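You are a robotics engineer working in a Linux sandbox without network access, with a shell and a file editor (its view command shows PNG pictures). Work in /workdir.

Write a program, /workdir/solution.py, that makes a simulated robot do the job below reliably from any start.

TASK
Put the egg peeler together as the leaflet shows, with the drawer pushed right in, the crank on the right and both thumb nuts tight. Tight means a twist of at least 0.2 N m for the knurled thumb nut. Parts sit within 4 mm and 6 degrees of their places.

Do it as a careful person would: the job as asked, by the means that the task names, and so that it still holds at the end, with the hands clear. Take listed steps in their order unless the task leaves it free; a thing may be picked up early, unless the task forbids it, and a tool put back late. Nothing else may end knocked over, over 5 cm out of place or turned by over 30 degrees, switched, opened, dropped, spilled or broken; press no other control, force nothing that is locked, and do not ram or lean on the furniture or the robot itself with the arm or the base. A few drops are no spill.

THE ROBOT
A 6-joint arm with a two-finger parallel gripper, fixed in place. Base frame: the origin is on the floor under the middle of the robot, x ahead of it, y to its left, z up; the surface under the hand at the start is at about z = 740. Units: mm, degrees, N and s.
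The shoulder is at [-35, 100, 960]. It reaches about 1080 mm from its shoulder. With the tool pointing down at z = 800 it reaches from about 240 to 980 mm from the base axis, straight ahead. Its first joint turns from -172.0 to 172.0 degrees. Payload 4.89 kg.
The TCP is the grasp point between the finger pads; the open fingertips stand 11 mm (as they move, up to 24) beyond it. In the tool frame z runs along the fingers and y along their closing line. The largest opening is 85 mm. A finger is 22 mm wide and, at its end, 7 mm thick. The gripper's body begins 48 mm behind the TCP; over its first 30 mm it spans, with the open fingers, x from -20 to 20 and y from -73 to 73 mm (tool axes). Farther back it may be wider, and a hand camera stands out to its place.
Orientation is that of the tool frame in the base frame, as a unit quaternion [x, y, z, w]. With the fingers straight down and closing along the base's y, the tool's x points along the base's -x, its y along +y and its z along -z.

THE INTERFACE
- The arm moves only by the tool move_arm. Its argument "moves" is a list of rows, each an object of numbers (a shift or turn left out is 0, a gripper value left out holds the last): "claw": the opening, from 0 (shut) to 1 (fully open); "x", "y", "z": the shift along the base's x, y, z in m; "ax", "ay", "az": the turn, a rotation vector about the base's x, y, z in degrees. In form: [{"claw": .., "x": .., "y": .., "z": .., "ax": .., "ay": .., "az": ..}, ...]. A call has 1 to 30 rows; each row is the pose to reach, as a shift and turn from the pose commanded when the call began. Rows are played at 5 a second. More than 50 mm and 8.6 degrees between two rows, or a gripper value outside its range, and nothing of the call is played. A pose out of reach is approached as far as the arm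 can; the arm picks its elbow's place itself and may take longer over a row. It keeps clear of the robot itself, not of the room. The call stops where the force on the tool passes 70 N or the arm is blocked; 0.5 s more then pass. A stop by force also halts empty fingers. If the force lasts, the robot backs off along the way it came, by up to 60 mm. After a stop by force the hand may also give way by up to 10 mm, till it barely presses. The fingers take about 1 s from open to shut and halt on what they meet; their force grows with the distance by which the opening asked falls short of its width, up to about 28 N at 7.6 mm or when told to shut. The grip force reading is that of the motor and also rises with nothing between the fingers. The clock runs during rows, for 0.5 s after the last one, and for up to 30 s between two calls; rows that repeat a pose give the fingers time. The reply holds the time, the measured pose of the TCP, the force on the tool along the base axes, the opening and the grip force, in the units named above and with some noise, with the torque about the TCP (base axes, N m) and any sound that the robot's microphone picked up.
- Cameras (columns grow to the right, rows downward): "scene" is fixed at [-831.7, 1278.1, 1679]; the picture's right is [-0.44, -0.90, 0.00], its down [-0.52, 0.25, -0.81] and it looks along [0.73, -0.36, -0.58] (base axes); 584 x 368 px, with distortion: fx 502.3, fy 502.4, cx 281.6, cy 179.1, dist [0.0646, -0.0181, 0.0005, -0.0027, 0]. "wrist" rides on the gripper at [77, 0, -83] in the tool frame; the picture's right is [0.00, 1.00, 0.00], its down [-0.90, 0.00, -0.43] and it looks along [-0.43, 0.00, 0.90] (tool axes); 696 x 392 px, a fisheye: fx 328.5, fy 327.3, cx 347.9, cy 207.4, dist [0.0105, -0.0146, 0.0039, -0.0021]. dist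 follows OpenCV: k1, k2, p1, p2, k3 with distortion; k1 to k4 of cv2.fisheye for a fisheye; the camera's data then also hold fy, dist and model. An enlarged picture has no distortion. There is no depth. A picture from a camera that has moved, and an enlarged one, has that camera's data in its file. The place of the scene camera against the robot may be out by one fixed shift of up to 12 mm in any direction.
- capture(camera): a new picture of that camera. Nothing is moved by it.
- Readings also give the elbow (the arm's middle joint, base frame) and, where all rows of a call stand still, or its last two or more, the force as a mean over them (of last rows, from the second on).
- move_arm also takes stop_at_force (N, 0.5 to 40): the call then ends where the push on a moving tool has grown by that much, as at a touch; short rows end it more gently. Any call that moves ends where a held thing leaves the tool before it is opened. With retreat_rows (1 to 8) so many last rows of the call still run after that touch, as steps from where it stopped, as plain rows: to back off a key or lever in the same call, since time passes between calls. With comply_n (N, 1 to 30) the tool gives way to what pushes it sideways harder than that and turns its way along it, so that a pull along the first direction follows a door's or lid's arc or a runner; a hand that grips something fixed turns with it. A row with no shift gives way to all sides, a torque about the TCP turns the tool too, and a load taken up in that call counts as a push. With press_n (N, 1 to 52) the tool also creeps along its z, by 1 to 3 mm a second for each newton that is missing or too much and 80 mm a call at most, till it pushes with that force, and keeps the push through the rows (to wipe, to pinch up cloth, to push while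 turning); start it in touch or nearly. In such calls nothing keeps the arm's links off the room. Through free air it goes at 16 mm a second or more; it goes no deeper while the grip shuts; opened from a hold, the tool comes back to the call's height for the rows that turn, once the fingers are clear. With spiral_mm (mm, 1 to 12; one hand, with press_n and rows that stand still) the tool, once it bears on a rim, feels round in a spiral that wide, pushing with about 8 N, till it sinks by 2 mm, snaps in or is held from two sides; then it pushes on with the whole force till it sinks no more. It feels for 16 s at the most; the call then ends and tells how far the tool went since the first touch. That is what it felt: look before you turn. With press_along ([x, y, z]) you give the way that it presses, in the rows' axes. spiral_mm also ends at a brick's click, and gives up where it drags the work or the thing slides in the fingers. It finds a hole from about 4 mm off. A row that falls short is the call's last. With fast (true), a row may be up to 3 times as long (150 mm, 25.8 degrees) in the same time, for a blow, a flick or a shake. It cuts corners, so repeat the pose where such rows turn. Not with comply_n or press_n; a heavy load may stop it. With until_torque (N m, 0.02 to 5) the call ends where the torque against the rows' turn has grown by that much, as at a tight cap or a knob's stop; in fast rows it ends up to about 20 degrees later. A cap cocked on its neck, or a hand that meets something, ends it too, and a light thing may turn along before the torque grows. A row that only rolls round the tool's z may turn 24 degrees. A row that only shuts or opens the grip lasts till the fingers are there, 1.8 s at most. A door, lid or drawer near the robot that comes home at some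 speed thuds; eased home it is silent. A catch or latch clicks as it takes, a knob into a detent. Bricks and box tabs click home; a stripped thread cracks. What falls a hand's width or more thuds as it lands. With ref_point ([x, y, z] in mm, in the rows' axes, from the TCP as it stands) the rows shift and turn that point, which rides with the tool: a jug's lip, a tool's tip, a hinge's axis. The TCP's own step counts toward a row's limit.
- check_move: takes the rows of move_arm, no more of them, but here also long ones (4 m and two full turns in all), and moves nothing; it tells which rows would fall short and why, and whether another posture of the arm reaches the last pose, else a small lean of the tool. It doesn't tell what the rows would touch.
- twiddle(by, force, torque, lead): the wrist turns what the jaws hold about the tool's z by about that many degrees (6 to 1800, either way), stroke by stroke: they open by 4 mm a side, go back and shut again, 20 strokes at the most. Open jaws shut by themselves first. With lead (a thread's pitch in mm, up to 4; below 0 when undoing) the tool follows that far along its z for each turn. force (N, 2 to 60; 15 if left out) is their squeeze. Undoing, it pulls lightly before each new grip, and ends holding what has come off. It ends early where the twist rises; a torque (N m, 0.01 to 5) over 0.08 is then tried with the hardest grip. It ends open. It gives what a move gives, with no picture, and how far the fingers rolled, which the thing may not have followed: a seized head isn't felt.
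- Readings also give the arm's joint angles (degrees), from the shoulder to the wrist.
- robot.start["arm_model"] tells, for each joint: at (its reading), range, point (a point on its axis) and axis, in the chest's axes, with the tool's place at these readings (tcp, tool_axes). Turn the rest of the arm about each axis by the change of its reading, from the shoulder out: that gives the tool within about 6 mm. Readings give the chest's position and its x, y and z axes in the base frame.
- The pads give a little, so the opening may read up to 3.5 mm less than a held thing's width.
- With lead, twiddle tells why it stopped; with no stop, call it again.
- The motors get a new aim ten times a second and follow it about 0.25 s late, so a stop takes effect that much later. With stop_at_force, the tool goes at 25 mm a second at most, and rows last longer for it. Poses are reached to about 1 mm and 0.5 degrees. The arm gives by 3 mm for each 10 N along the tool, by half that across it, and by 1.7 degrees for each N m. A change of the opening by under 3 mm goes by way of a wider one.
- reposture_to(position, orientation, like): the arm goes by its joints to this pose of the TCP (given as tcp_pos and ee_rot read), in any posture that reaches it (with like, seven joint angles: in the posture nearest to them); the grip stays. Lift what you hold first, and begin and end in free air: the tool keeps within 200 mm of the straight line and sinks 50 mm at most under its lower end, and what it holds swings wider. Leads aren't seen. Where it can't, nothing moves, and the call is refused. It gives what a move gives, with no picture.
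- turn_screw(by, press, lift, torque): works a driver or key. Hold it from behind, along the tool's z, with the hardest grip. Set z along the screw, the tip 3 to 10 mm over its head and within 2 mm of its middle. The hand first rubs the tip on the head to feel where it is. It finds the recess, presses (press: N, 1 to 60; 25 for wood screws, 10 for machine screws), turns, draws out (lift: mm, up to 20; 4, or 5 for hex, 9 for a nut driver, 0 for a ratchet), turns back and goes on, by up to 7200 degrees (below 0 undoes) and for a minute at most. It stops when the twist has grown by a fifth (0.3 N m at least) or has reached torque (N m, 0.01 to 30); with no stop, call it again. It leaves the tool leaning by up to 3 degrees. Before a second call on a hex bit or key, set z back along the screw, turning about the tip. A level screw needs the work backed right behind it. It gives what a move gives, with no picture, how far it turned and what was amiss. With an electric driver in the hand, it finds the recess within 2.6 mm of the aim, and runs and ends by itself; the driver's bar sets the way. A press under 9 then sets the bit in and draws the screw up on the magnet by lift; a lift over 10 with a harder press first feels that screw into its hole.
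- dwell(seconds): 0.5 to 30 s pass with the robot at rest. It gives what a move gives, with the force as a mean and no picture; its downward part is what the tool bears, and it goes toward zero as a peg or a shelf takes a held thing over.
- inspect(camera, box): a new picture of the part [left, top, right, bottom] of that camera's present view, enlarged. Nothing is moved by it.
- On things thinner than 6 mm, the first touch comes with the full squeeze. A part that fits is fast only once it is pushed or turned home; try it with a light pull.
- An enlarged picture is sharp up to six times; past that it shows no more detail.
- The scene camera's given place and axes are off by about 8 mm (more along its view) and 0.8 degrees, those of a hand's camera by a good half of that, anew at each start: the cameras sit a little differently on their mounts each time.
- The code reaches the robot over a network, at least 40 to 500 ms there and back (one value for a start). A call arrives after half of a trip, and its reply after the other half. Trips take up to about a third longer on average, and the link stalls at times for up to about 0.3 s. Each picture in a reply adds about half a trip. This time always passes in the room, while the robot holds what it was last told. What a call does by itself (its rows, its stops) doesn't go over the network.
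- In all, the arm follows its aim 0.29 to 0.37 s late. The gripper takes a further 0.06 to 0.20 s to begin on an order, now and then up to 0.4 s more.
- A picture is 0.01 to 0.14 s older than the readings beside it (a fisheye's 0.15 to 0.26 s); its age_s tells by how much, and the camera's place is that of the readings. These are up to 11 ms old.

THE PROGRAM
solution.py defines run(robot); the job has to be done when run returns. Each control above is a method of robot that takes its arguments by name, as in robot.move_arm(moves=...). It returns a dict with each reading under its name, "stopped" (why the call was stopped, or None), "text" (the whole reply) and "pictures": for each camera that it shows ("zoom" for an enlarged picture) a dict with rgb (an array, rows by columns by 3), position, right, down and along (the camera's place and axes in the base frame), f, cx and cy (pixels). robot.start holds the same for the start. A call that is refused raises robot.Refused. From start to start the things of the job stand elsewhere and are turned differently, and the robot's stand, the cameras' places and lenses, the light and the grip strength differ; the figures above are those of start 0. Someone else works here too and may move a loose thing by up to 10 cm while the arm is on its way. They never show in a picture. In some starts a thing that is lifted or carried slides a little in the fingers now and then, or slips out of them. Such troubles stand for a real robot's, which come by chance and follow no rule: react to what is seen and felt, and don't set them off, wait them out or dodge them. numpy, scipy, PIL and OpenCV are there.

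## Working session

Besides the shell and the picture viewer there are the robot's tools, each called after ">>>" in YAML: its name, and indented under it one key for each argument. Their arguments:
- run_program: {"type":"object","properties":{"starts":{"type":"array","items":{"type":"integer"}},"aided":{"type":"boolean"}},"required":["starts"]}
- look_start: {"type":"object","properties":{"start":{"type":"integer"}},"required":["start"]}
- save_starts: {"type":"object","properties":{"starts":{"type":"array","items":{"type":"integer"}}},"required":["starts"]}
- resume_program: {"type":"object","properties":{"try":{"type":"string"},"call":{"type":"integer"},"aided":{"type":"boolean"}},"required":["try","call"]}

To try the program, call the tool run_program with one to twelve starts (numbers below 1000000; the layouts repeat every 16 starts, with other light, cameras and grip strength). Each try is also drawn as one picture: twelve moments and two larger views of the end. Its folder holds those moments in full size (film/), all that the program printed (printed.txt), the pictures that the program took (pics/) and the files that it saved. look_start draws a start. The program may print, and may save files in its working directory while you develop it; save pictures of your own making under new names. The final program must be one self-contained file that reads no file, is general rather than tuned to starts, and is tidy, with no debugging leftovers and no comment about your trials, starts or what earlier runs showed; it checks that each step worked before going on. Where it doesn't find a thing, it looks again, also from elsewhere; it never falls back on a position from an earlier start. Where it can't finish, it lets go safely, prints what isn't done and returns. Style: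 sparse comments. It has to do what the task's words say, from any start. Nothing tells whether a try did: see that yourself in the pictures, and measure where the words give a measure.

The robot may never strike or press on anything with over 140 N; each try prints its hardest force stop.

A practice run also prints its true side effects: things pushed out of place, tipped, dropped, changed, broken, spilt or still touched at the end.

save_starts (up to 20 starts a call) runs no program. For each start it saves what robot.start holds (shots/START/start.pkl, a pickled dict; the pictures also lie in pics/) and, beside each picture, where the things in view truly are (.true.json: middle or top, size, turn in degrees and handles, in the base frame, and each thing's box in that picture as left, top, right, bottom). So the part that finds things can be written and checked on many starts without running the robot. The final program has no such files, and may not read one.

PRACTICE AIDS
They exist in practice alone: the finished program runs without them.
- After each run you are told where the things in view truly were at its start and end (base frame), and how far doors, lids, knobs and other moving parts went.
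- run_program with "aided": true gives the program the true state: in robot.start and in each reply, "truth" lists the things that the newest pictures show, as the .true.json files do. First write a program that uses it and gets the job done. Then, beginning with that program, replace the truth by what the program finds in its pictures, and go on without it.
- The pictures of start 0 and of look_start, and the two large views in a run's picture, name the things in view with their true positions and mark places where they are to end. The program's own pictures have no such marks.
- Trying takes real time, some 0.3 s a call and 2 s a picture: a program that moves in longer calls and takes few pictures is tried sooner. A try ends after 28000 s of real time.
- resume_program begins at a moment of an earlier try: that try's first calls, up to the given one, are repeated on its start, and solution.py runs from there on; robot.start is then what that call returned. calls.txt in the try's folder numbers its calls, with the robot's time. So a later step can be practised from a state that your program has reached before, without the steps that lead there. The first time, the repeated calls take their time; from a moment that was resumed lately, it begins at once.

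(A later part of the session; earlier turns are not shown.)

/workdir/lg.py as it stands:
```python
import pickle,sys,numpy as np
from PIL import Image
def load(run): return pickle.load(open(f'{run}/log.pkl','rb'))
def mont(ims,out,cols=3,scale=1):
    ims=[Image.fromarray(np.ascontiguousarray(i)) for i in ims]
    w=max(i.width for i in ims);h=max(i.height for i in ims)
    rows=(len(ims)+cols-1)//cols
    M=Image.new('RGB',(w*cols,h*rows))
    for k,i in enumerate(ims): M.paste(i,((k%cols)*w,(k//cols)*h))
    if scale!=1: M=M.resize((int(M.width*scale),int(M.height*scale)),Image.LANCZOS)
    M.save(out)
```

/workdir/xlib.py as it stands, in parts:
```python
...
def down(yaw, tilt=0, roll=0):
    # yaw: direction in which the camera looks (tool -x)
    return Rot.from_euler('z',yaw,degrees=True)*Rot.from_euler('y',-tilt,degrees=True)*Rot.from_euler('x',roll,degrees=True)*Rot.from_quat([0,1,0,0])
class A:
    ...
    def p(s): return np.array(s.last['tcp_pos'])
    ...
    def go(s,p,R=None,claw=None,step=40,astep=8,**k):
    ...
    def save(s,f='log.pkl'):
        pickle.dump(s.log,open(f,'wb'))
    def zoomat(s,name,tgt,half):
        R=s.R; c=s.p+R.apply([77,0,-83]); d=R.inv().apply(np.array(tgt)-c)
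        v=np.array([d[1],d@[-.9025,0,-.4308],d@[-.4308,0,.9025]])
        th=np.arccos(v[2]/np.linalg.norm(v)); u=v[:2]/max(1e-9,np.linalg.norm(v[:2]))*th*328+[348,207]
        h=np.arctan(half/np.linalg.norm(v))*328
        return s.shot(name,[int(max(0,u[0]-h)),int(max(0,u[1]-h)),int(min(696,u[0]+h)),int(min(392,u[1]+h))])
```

View /workdir/v/a.png

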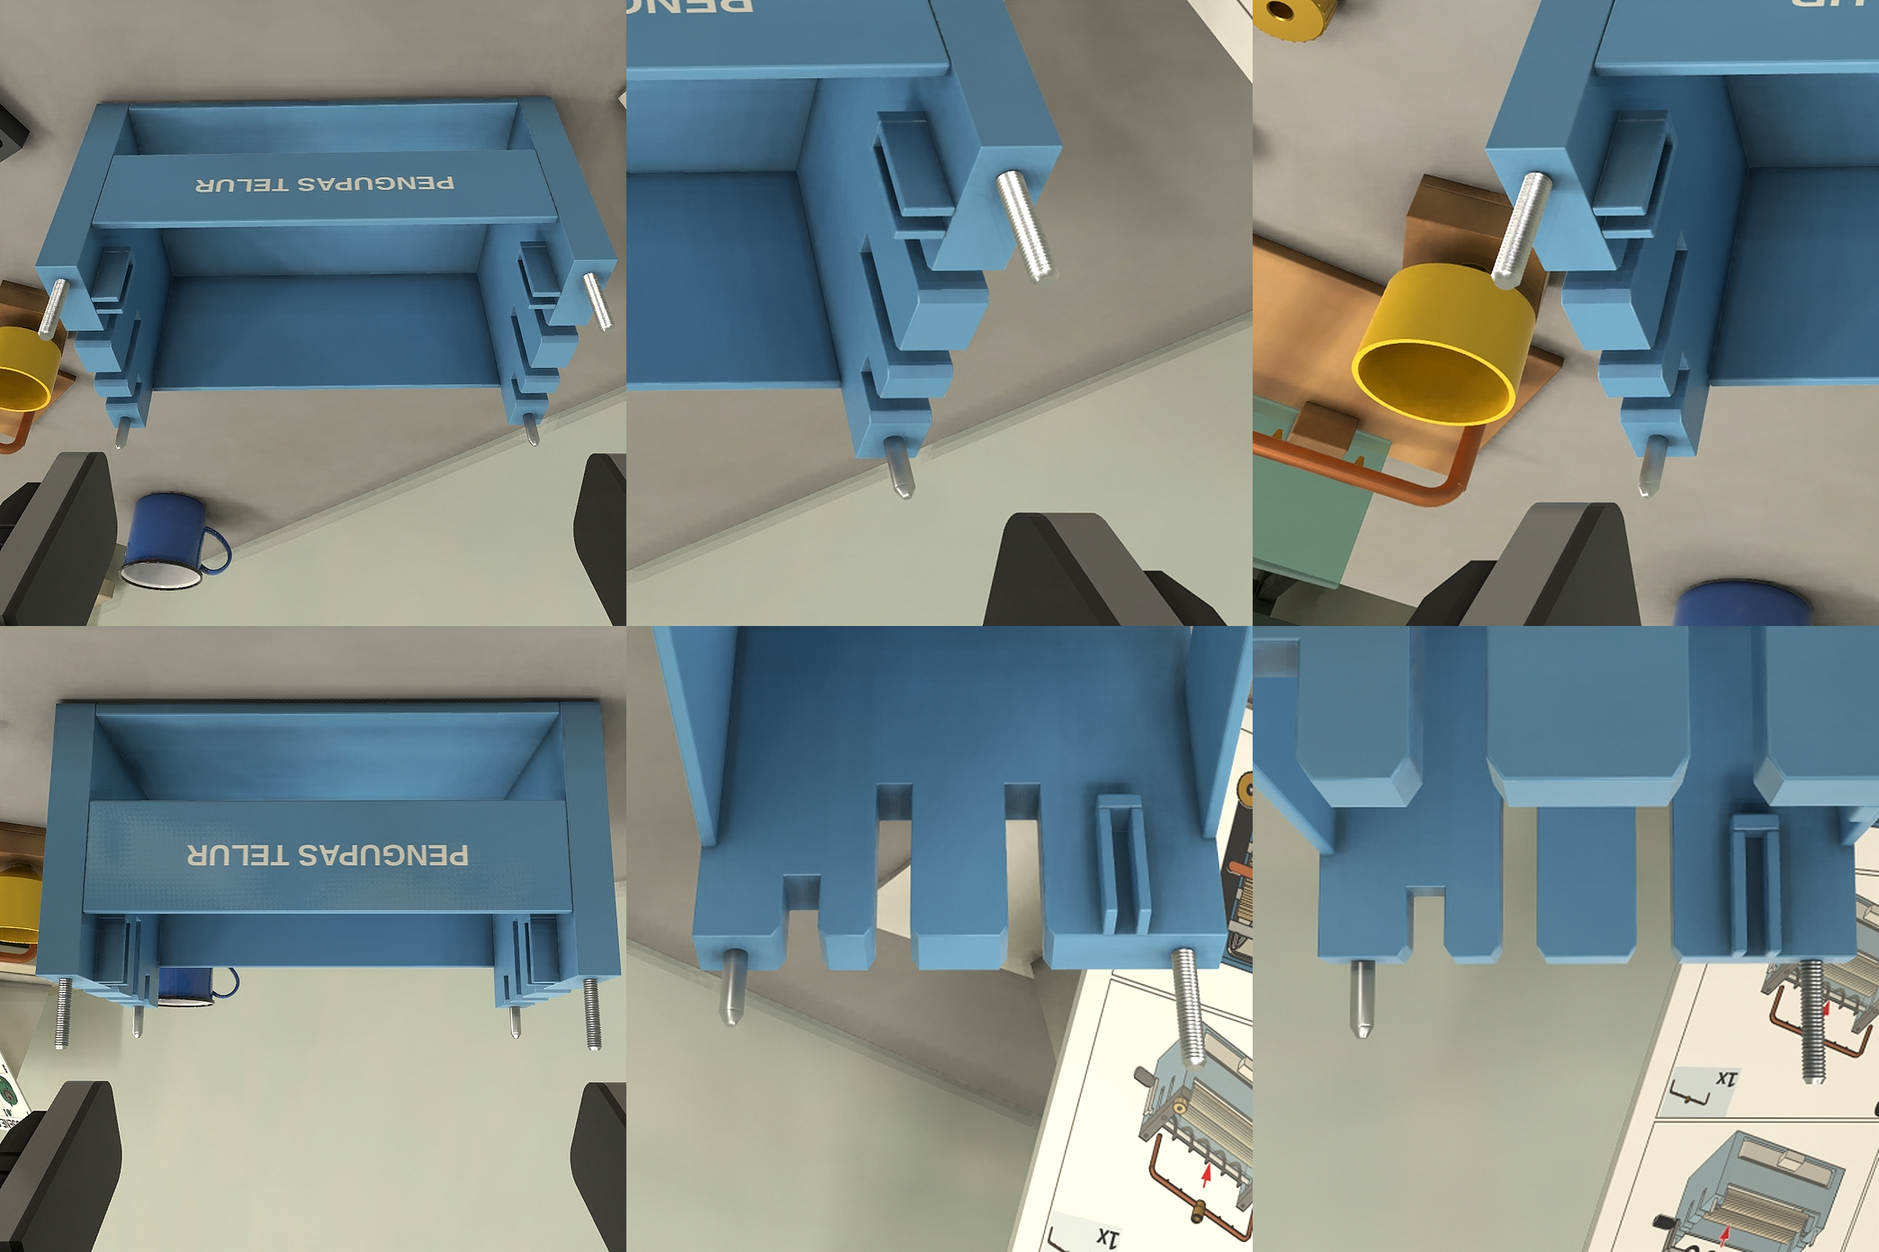

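```bash
cd /workdir; cat > geo.py <<'E'
import numpy as np, cv2
from scipy.spatial.transform import Rotation as Rot
from scipy.optimize import least_squares
class Cam:
    def __init__(s,p,he=None):
        s.d=p; s.rgb=p['rgb']
        R=np.array([p['right'],p['down'],p['along']],float).T
        u,_,v=np.linalg.svd(R); s.R0=u@v; s.c0=np.array(p['position'],float)
        s.f=np.array([p['f'],p.get('fy',p['f'])]); s.pp=np.array([p['cx'],p['cy']])
        s.model=p.get('model'); s.k=p.get('dist')
        s.set(he)
    def set(s,he):
        if he is None: s.R,s.c=s.R0,s.c0
        else: s.R=s.R0@Rot.from_rotvec(he[3:6]).as_matrix(); s.c=s.c0+s.R0@he[:3]
    def proj(s,X):
        v=(np.asarray(X,float)-s.c)@s.R
        if s.model=='fisheye':
            r=np.hypot(v[...,0],v[...,1])+1e-9; t=np.arctan2(r,v[...,2]); k=s.k
            td=t*(1+t**2*(k[0]+t**2*(k[1]+t**2*(k[2]+t**2*k[3]))))
            return v[...,:2]*(td/r)[...,None]*s.f+s.pp
        return v[...,:2]/v[...,2:]*s.f+s.pp
    def local(s,uv):
        x=(np.asarray(uv,float)-s.pp)/s.f
        if s.model=='fisheye':
            td=np.linalg.norm(x,axis=-1)+1e-9; t=td.copy(); k=s.k
            for _ in range(6): t=td/(1+t**2*(k[0]+t**2*(k[1]+t**2*(k[2]+t**2*k[3]))))
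            return np.concatenate([x*(np.sin(t)/td)[...,None],np.cos(t)[...,None]],-1)
        v=np.concatenate([x,np.ones(x.shape[:-1]+(1,))],-1); return v/np.linalg.norm(v,axis=-1,keepdims=True)
    def ray(s,uv): return s.local(uv)@s.R.T
    def onz(s,uv,z):
        d=s.ray(uv); return s.c+d*((z-s.c[2])/d[...,2])[...,None]
def calib(cams,verbose=True):
    sift=cv2.SIFT_create(1500,contrastThreshold=0.02)
    F=[]
    for c in cams:
        k,d=sift.detectAndCompute(cv2.cvtColor(c.rgb,cv2.COLOR_RGB2GRAY),None)
        F.append((c.local(np.array([x.pt for x in k])),d))
    bf=cv2.BFMatcher(); M=[]
    for i in range(len(cams)):
        for j in range(i):
            if np.linalg.norm(cams[i].c0-cams[j].c0)<30: continue
            m=[a for a,b in bf.knnMatch(F[i][1],F[j][1],k=2) if a.distance<.7*b.distance]
            if len(m)>3: M.append((i,j,F[i][0][[a.queryIdx for a in m]],F[j][0][[a.trainIdx for a in m]]))
    def res(h):
        for c in cams: c.set(h)
        out=[]
        for i,j,a,b in M:
            A=a@cams[i].R.T;B=b@cams[j].R.T;t=cams[j].c-cams[i].c
            n1=np.cross(t,A);n2=np.cross(t,B)
            out.append((n1*B).sum(1)/np.sqrt((n1**2).sum(1)+(n2**2).sum(1))*1000)
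        return np.concatenate(out)
    h=np.zeros(6)
    for fs in (8,3,1,.5):
        h=least_squares(res,h,loss='cauchy',f_scale=fs,x_scale=[1,1,1,.003,.003,.003]).x
    r=res(h)
    if verbose: print(h[:3],np.degrees(h[3:]),len(r),(abs(r)<1).sum(),np.median(abs(r[abs(r)<3])))
    return h
def ortho(cam,o,ex,ey,xr,yr,s=5,grid=10):
    xs=np.arange(xr[0]*s,xr[1]*s+1)/s; ys=np.arange(yr[1]*s,yr[0]*s-1,-1)/s
    X=np.array(o)+xs[None,:,None]*np.array(ex)+ys[:,None,None]*np.array(ey)
    uv=cam.proj(X).astype(np.float32)
    im=cv2.remap(cam.rgb,uv[...,0],uv[...,1],cv2.INTER_CUBIC)
    if grid:
        ov=im.copy()
        for x in range(-400,400,grid):
            if xr[0]<=x<=xr[1]:
                u=int(round((x-xr[0])*s)); cv2.line(ov,(u,0),(u,len(ys)),(255,0,0),1); cv2.putText(im,str(x),(u+2,12),0,.4,(255,255,0),1);cv2.putText(ov,str(x),(u+2,12),0,.4,(255,255,0),1)
            if yr[0]<=x<=yr[1]:
                v=int(round((yr[1]-x)*s)); cv2.line(ov,(0,v),(len(xs),v),(255,0,0),1); cv2.putText(im,str(x),(2,v-2),0,.4,(255,255,0),1);cv2.putText(ov,str(x),(2,v-2),0,.4,(255,255,0),1)
        im=cv2.addWeighted(im,.65,ov,.35,0)
    return im
E
cat xlib.py > solution.py; cat >> solution.py <<'E'
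def run(robot):
    a=A(robot)
    T={}
    for t in robot.start['truth']: T.setdefault(t['name'],t)
    a.go(a.p+[0,0,20])
    def views(name,c,half,vs,dist=230):
        for yaw,tilt in vs:
            a.go([a.p[0],a.p[1],max(a.p[2],960)])
            R=down(yaw,tilt)
            al=R.apply([-0.43,0,0.903]); p=np.array(c)-al*dist-R.apply([77,0,-83])
            a.go([p[0],p[1],max(p[2],960)],R)
            a.go(p,R)
            a.zoomat(name,c,half)
    C=lambda n:np.array(T[n]['centre'])
    views('frame',C('egg peeler frame')+[0,0,30],150,[(0,-25),(90,-25),(40,-35)],330)
    views('drawer',C('shell drawer'),130,[(48,-25),(48,25),(138,20),(138,-25)],290)
    views('roller',C('rubber roller')+[20,-24,0],140,[(132,-25),(132,30),(42,25),(42,-25)],300)
    views('spiral',C('feed spiral with crank'),160,[(123,-20),(123,25),(33,25),(80,0)],330)
    views('bar',C('bearing bar'),80,[(31,-25),(31,25),(120,10)],230)
    views('nut',C('knurled thumb nut'),35,[(31,-25),(31,25),(0,0)],230)
    views('funnel',C('water funnel'),55,[(45,-25),(45,30),(0,10)],260)
    views('stand',C('drying stand')+[0,0,30],150,[(-41,-25),(-41,30),(49,25),(49,-25),(139,20)],330)
    views('pipe',C('copper spray pipe')+[0,0,30],40,[(-41,-25),(-41,35)],250)
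    a.save()
E
```

```text
(no output)
```

>>> run_program:
  starts: [6]
  aided: true

```text
start 6: the program ran to its end; ended at 166 s after 125 calls; force stops 0; side effects: none; picture: runs/005_start6/film.png
truly, at the start (base frame, mm): egg peeler frame middle [332.0, 728.0, 817.0], turned -89.0 degrees; shell drawer middle [48.0, 613.0, 757.0], turned 138.0 degrees; rubber roller middle [-54.0, 811.0, 761.0], turned 42.0 degrees; rubber roller middle [-11.0, 763.0, 761.0], turned 42.0 degrees; feed spiral with crank middle [-115.0, 912.0, 752.0], turned 33.0 degrees; bearing bar middle [237.0, 523.0, 748.0], turned -59.0 degrees; bearing bar middle [265.0, 419.0, 748.0], turned -36.0 degrees; copper spray pipe middle [449.0, 410.0, 790.0], turned 49.0 degrees; water funnel middle [440.0, 517.0, 778.0], turned -24.0 degrees; splash guard middle [518.0, 350.0, 783.0], turned 49.0 degrees; knurled thumb nut middle [320.0, 498.0, 747.0], turned -38.0 degrees; knurled thumb nut middle [386.0, 434.0, 747.0], turned -64.0 degrees; drying stand middle [483.0, 380.0, 752.0], turned -41.0 degrees
truly, at the end (base frame, mm): egg peeler frame middle [332.0, 728.0, 817.0], turned -89.0 degrees; shell drawer middle [48.0, 613.0, 757.0], turned 138.0 degrees; rubber roller middle [-54.0, 811.0, 761.0], turned 42.0 degrees; rubber roller middle [-11.0, 763.0, 761.0], turned 42.0 degrees; feed spiral with crank middle [-115.0, 912.0, 752.0], turned 33.0 degrees; bearing bar middle [237.0, 523.0, 748.0], turned -59.0 degrees; bearing bar middle [265.0, 419.0, 748.0], turned -36.0 degrees; copper spray pipe middle [449.0, 410.0, 790.0], turned 49.0 degrees; water funnel middle [440.0, 517.0, 778.0], turned -24.0 degrees; splash guard middle [518.0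, 350.0, 783.0], turned 49.0 degrees; knurled thumb nut middle [320.0, 498.0, 747.0], turned -38.0 degrees; knurled thumb nut middle [386.0, 434.0, 747.0], turned -64.0 degrees; drying stand middle [483.0, 380.0, 752.0], turned -41.0 degrees; funnel block middle [440.0, 517.0, 750.0], turned -24.0 degrees; blue tea mug middle [785.0, 573.0, 780.0], turned 75.0 degrees
```

```bash
cd /workdir; python3 -c "
from lg import *; from geo import *
L4=load('runs/004_start6');L=load('runs/005_start6')
print([(i,l[0]) for i,l in enumerate(L)])
c=[Cam(l[1]) for l in L4 if l[0]!='full']
calib(c)
c=[Cam(l[1]) for l in L]
calib(c)
c=[Cam(l[1]) for l in L4 if l[0]=='full']
calib(c)
c=[Cam(l[1]) for l in L4+L]
h=calib(c); np.save('he6.npy',h)
mont([L[i][1]['rgb'] for i in (3,4,5,7,8,9,11,12,13)],'v/a.png',3,0.8)
mont([L[i][1]['rgb'] for i in (15,16,18,19,22,24,25,26,30)],'v/b.png',3,0.8)
"
```

```text
[(0, 'frame'), (1, 'frame'), (2, 'frame'), (3, 'drawer'), (4, 'drawer'), (5, 'drawer'), (6, 'drawer'), (7, 'roller'), (8, 'roller'), (9, 'roller'), (10, 'roller'), (11, 'spiral'), (12, 'spiral'), (13, 'spiral'), (14, 'spiral'), (15, 'bar'), (16, 'bar'), (17, 'bar'), (18, 'nut'), (19, 'nut'), (20, 'nut'), (21, 'funnel'), (22, 'funnel'), (23, 'funnel'), (24, 'stand'), (25, 'stand'), (26, 'stand'), (27, 'stand'), (28, 'stand'), (29, 'pipe'), (30, 'pipe')]
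[ -5.19499926   1.09765778 -11.1731169 ] [0.14250981 0.00508931 0.03414244] 5521 663 0.46864433907805936
[  -8.27066009   54.38711666 -117.71573644] [ 8.89839154  2.099643   -1.82717939] 4701 86 0.8650848176691587
[ -5.94717964   1.24938953 -37.32072146] [ 0.05206951  0.13796163 -0.18734035] 3253 736 0.6165819778080623
[-6.02486397  1.17892582 -1.68977786] [ 0.07882352  0.1826296  -0.20261883] 29961 2945 0.6179575802610371
```

View /workdir/v/a.png

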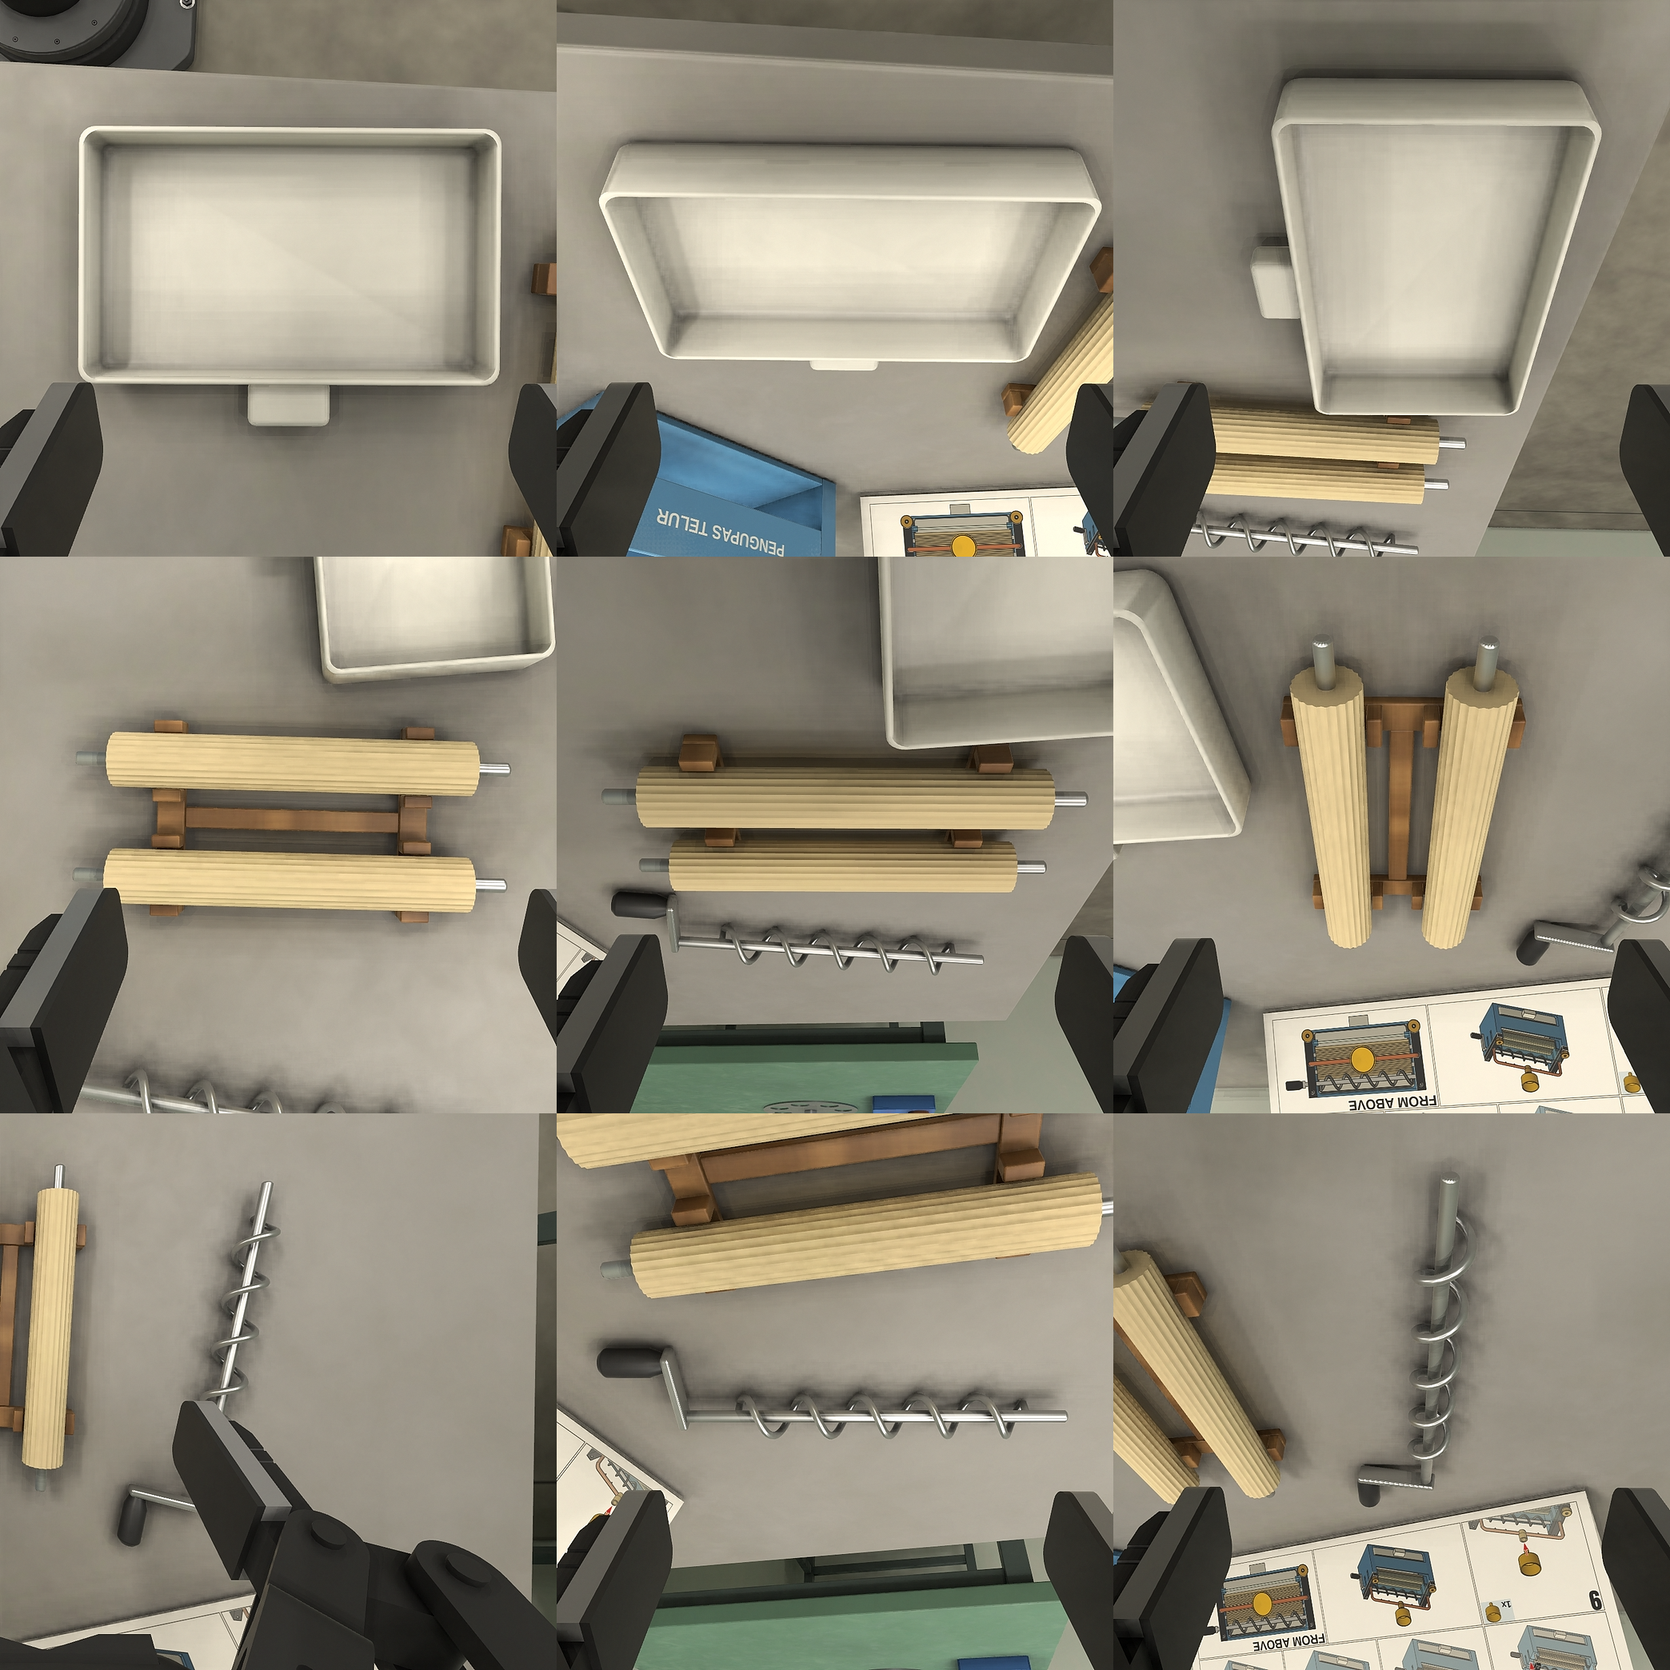

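View /workdir/v/b.png

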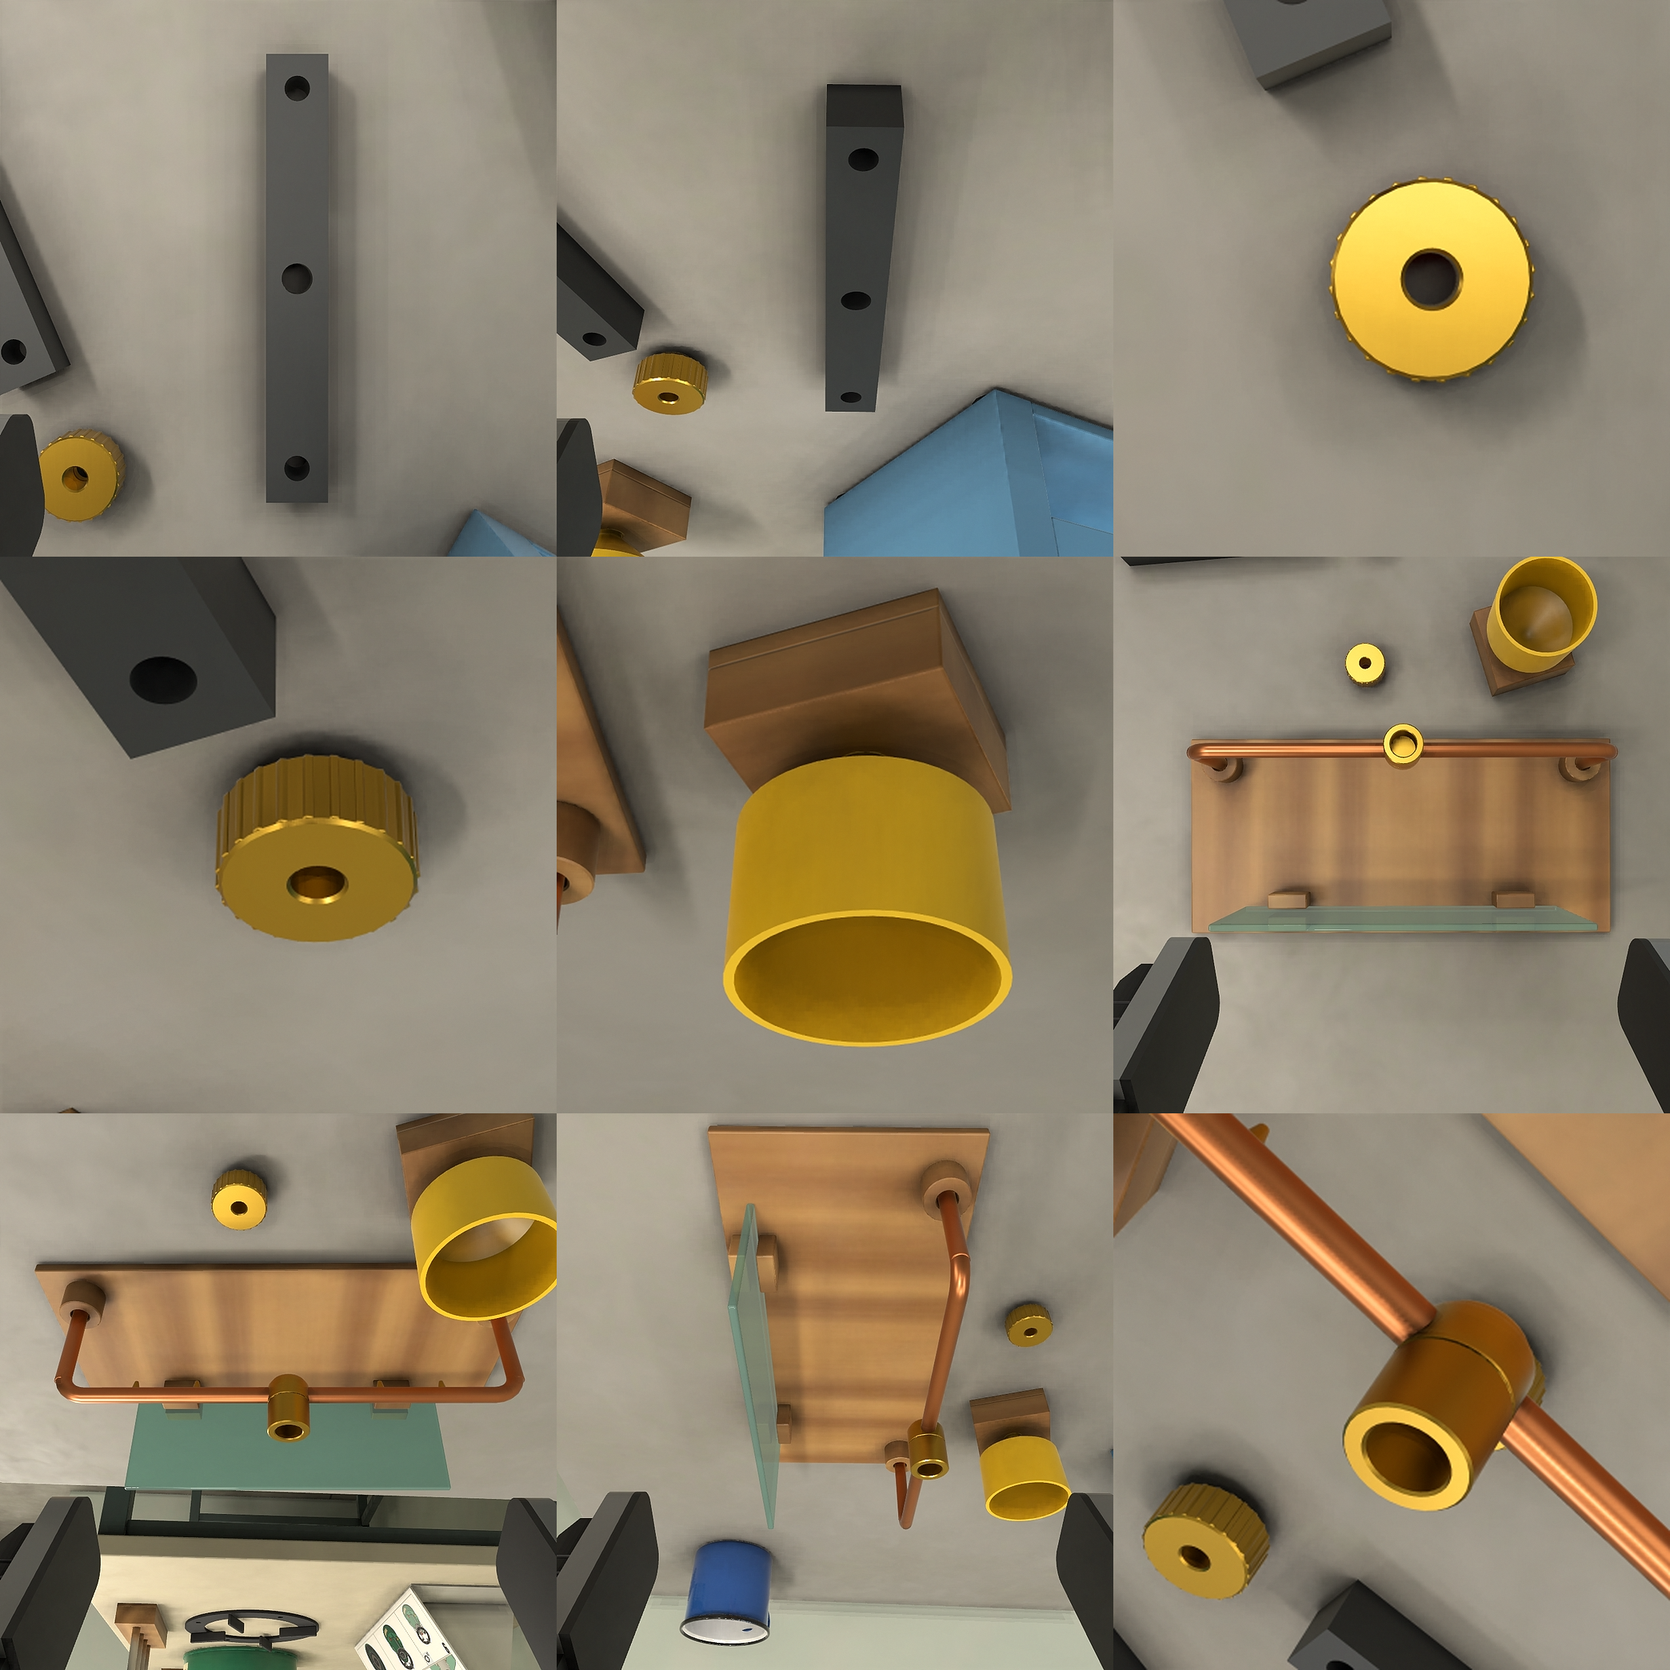

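```bash
cd /workdir; python3 -c "
from lg import *; from geo import *
L4=load('runs/004_start6');L=load('runs/005_start6');h=np.load('he6.npy')
R=Rot.from_euler('z',-89,degrees=True).as_matrix(); ex,ey,ez=R.T; o=np.array([332,728,740.])
a=ortho(Cam(L4[14][1],h),o-103*ex,ey,ez,(-75,75),(50,160),6)
b=ortho(Cam(L4[9][1],h),o-65*ey,ex,ez,(-130,130),(-10,165),3.4)
c=ortho(Cam(L[0][1],h),o+125*ez,ex,ey,(-130,130),(-75,75),3.4)
d=ortho(Cam(L4[22][1],h),o-103*ex,ey,ez,(-75,75),(50,160),6)
mont([a,d,b,c],'v/a.png',2)
"
```

```text
(no output)
```

View /workdir/v/a.png

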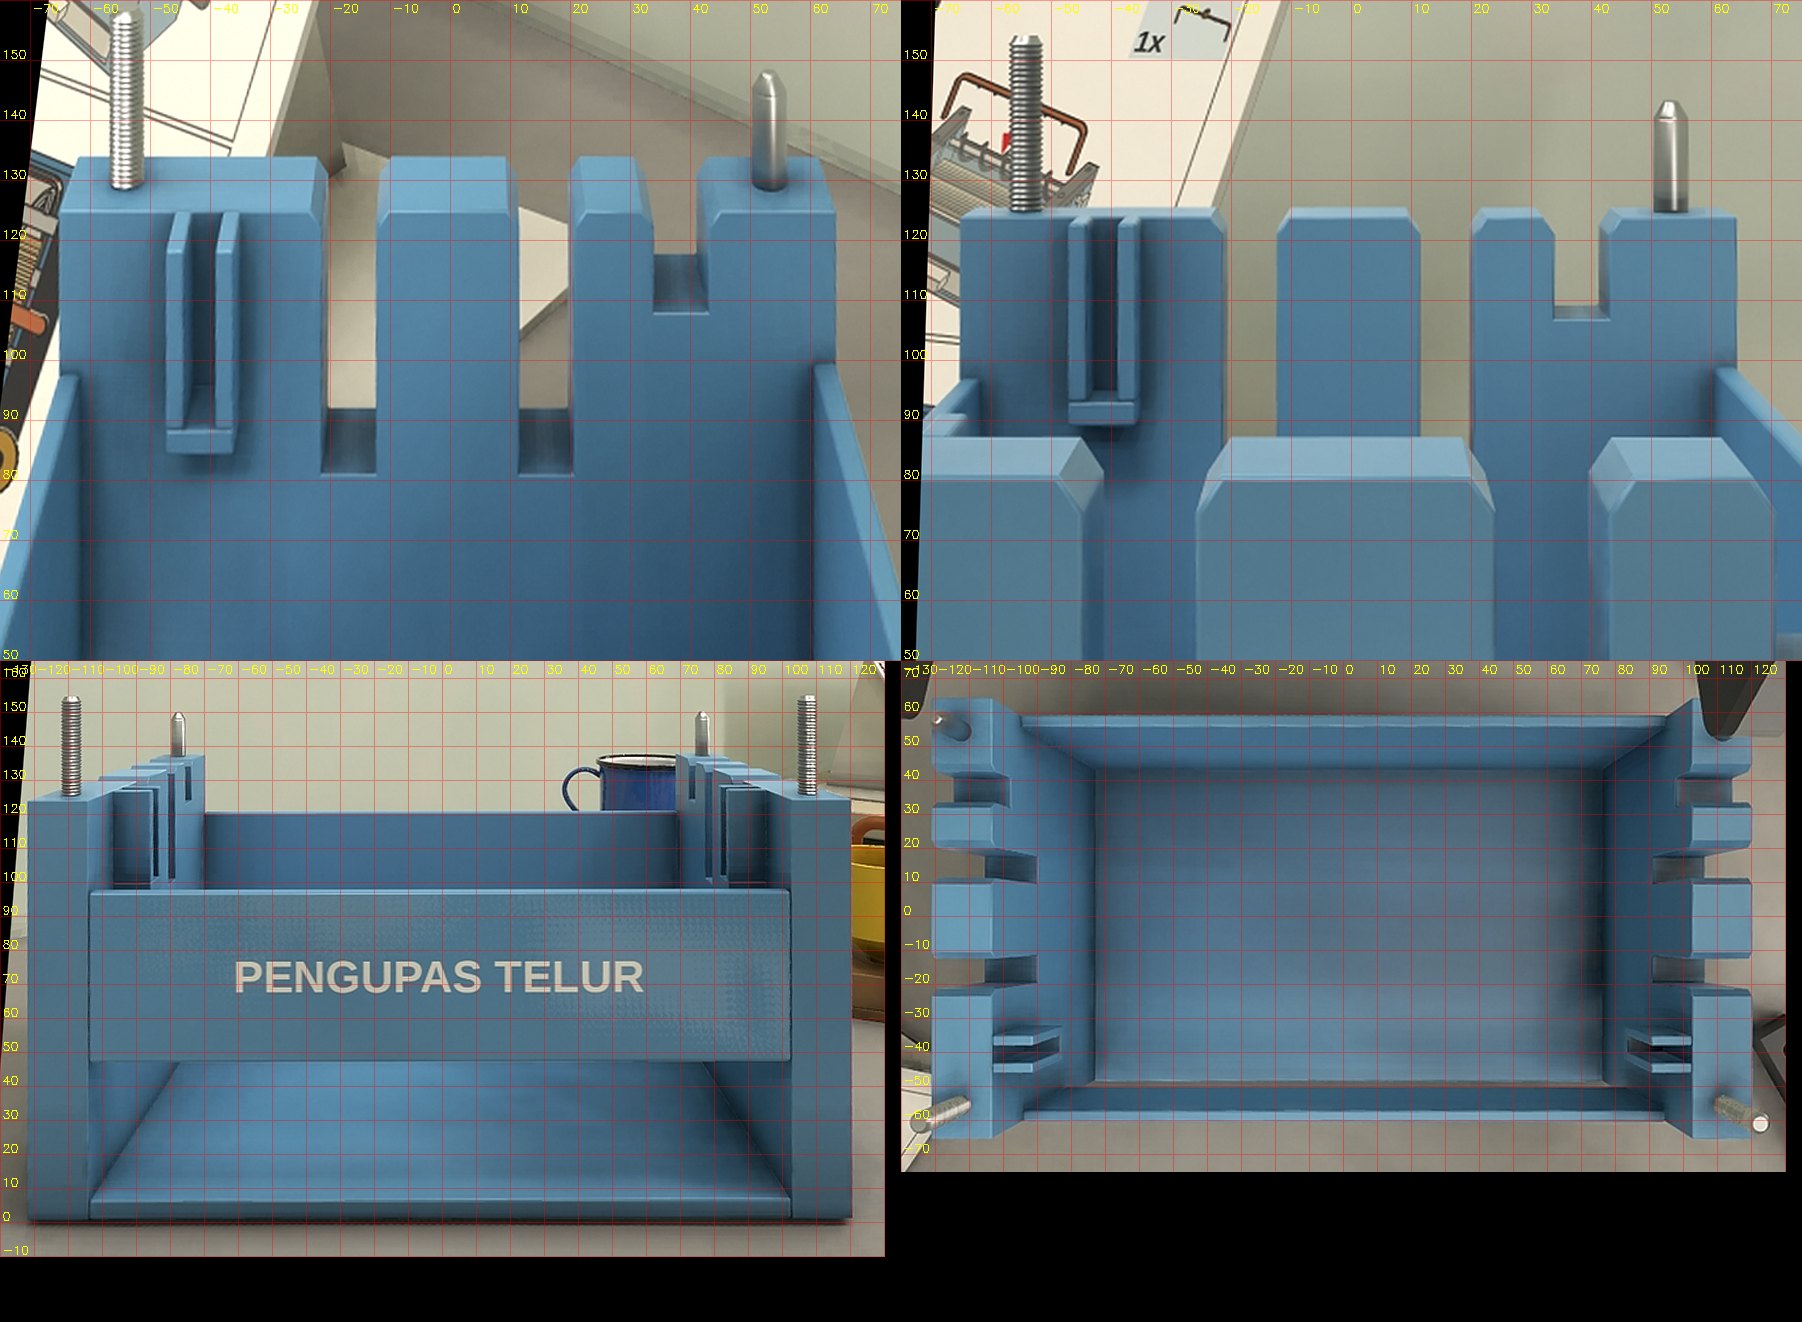

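```bash
cd /workdir; python3 -c "
from lg import *; from geo import *
L=load('runs/005_start6');h=np.load('he6.npy')
def ax(y): return Rot.from_euler('z',y,degrees=True).as_matrix().T
C=lambda i:Cam(L[i][1],h)
ex,ey,ez=ax(138);o=np.array([48,613,740.])
a=ortho(C(3),o+34*ez,ex,ey,(-110,110),(-80,80),4)
b=ortho(C(5),o+20*ex,ey,ez,(-110,110),(-20,60),4)
b2=ortho(C(5),o-20*ex,ey,ez,(-110,110),(-20,60),4)
ex,ey,ez=ax(42);o=np.array([-54,811,761.])
c=ortho(C(7),o,ex,ey,(-125,125),(-90,30),3.5)
ex,ey,ez=ax(33);o=np.array([-115,912,755.])
d=ortho(C(14),o,ex,ey,(-150,150),(-50,50),3)
d2=ortho(C(12),o,ex,ey,(-150,150),(-50,50),3)
ex,ey,ez=ax(49);o=np.array([449,410,740.])
e=ortho(C(25),o,ex,ez,(-125,125),(-10,110),3.5)
o=np.array([518,350,740.])
f=ortho(C(25),o,ex,ez,(-125,125),(-10,110),3.5)
mont([a,np.vstack([b,b2]),c,np.vstack([d,d2]),e,f],'v/a.png',2)
"
```

```text
(no output)
```

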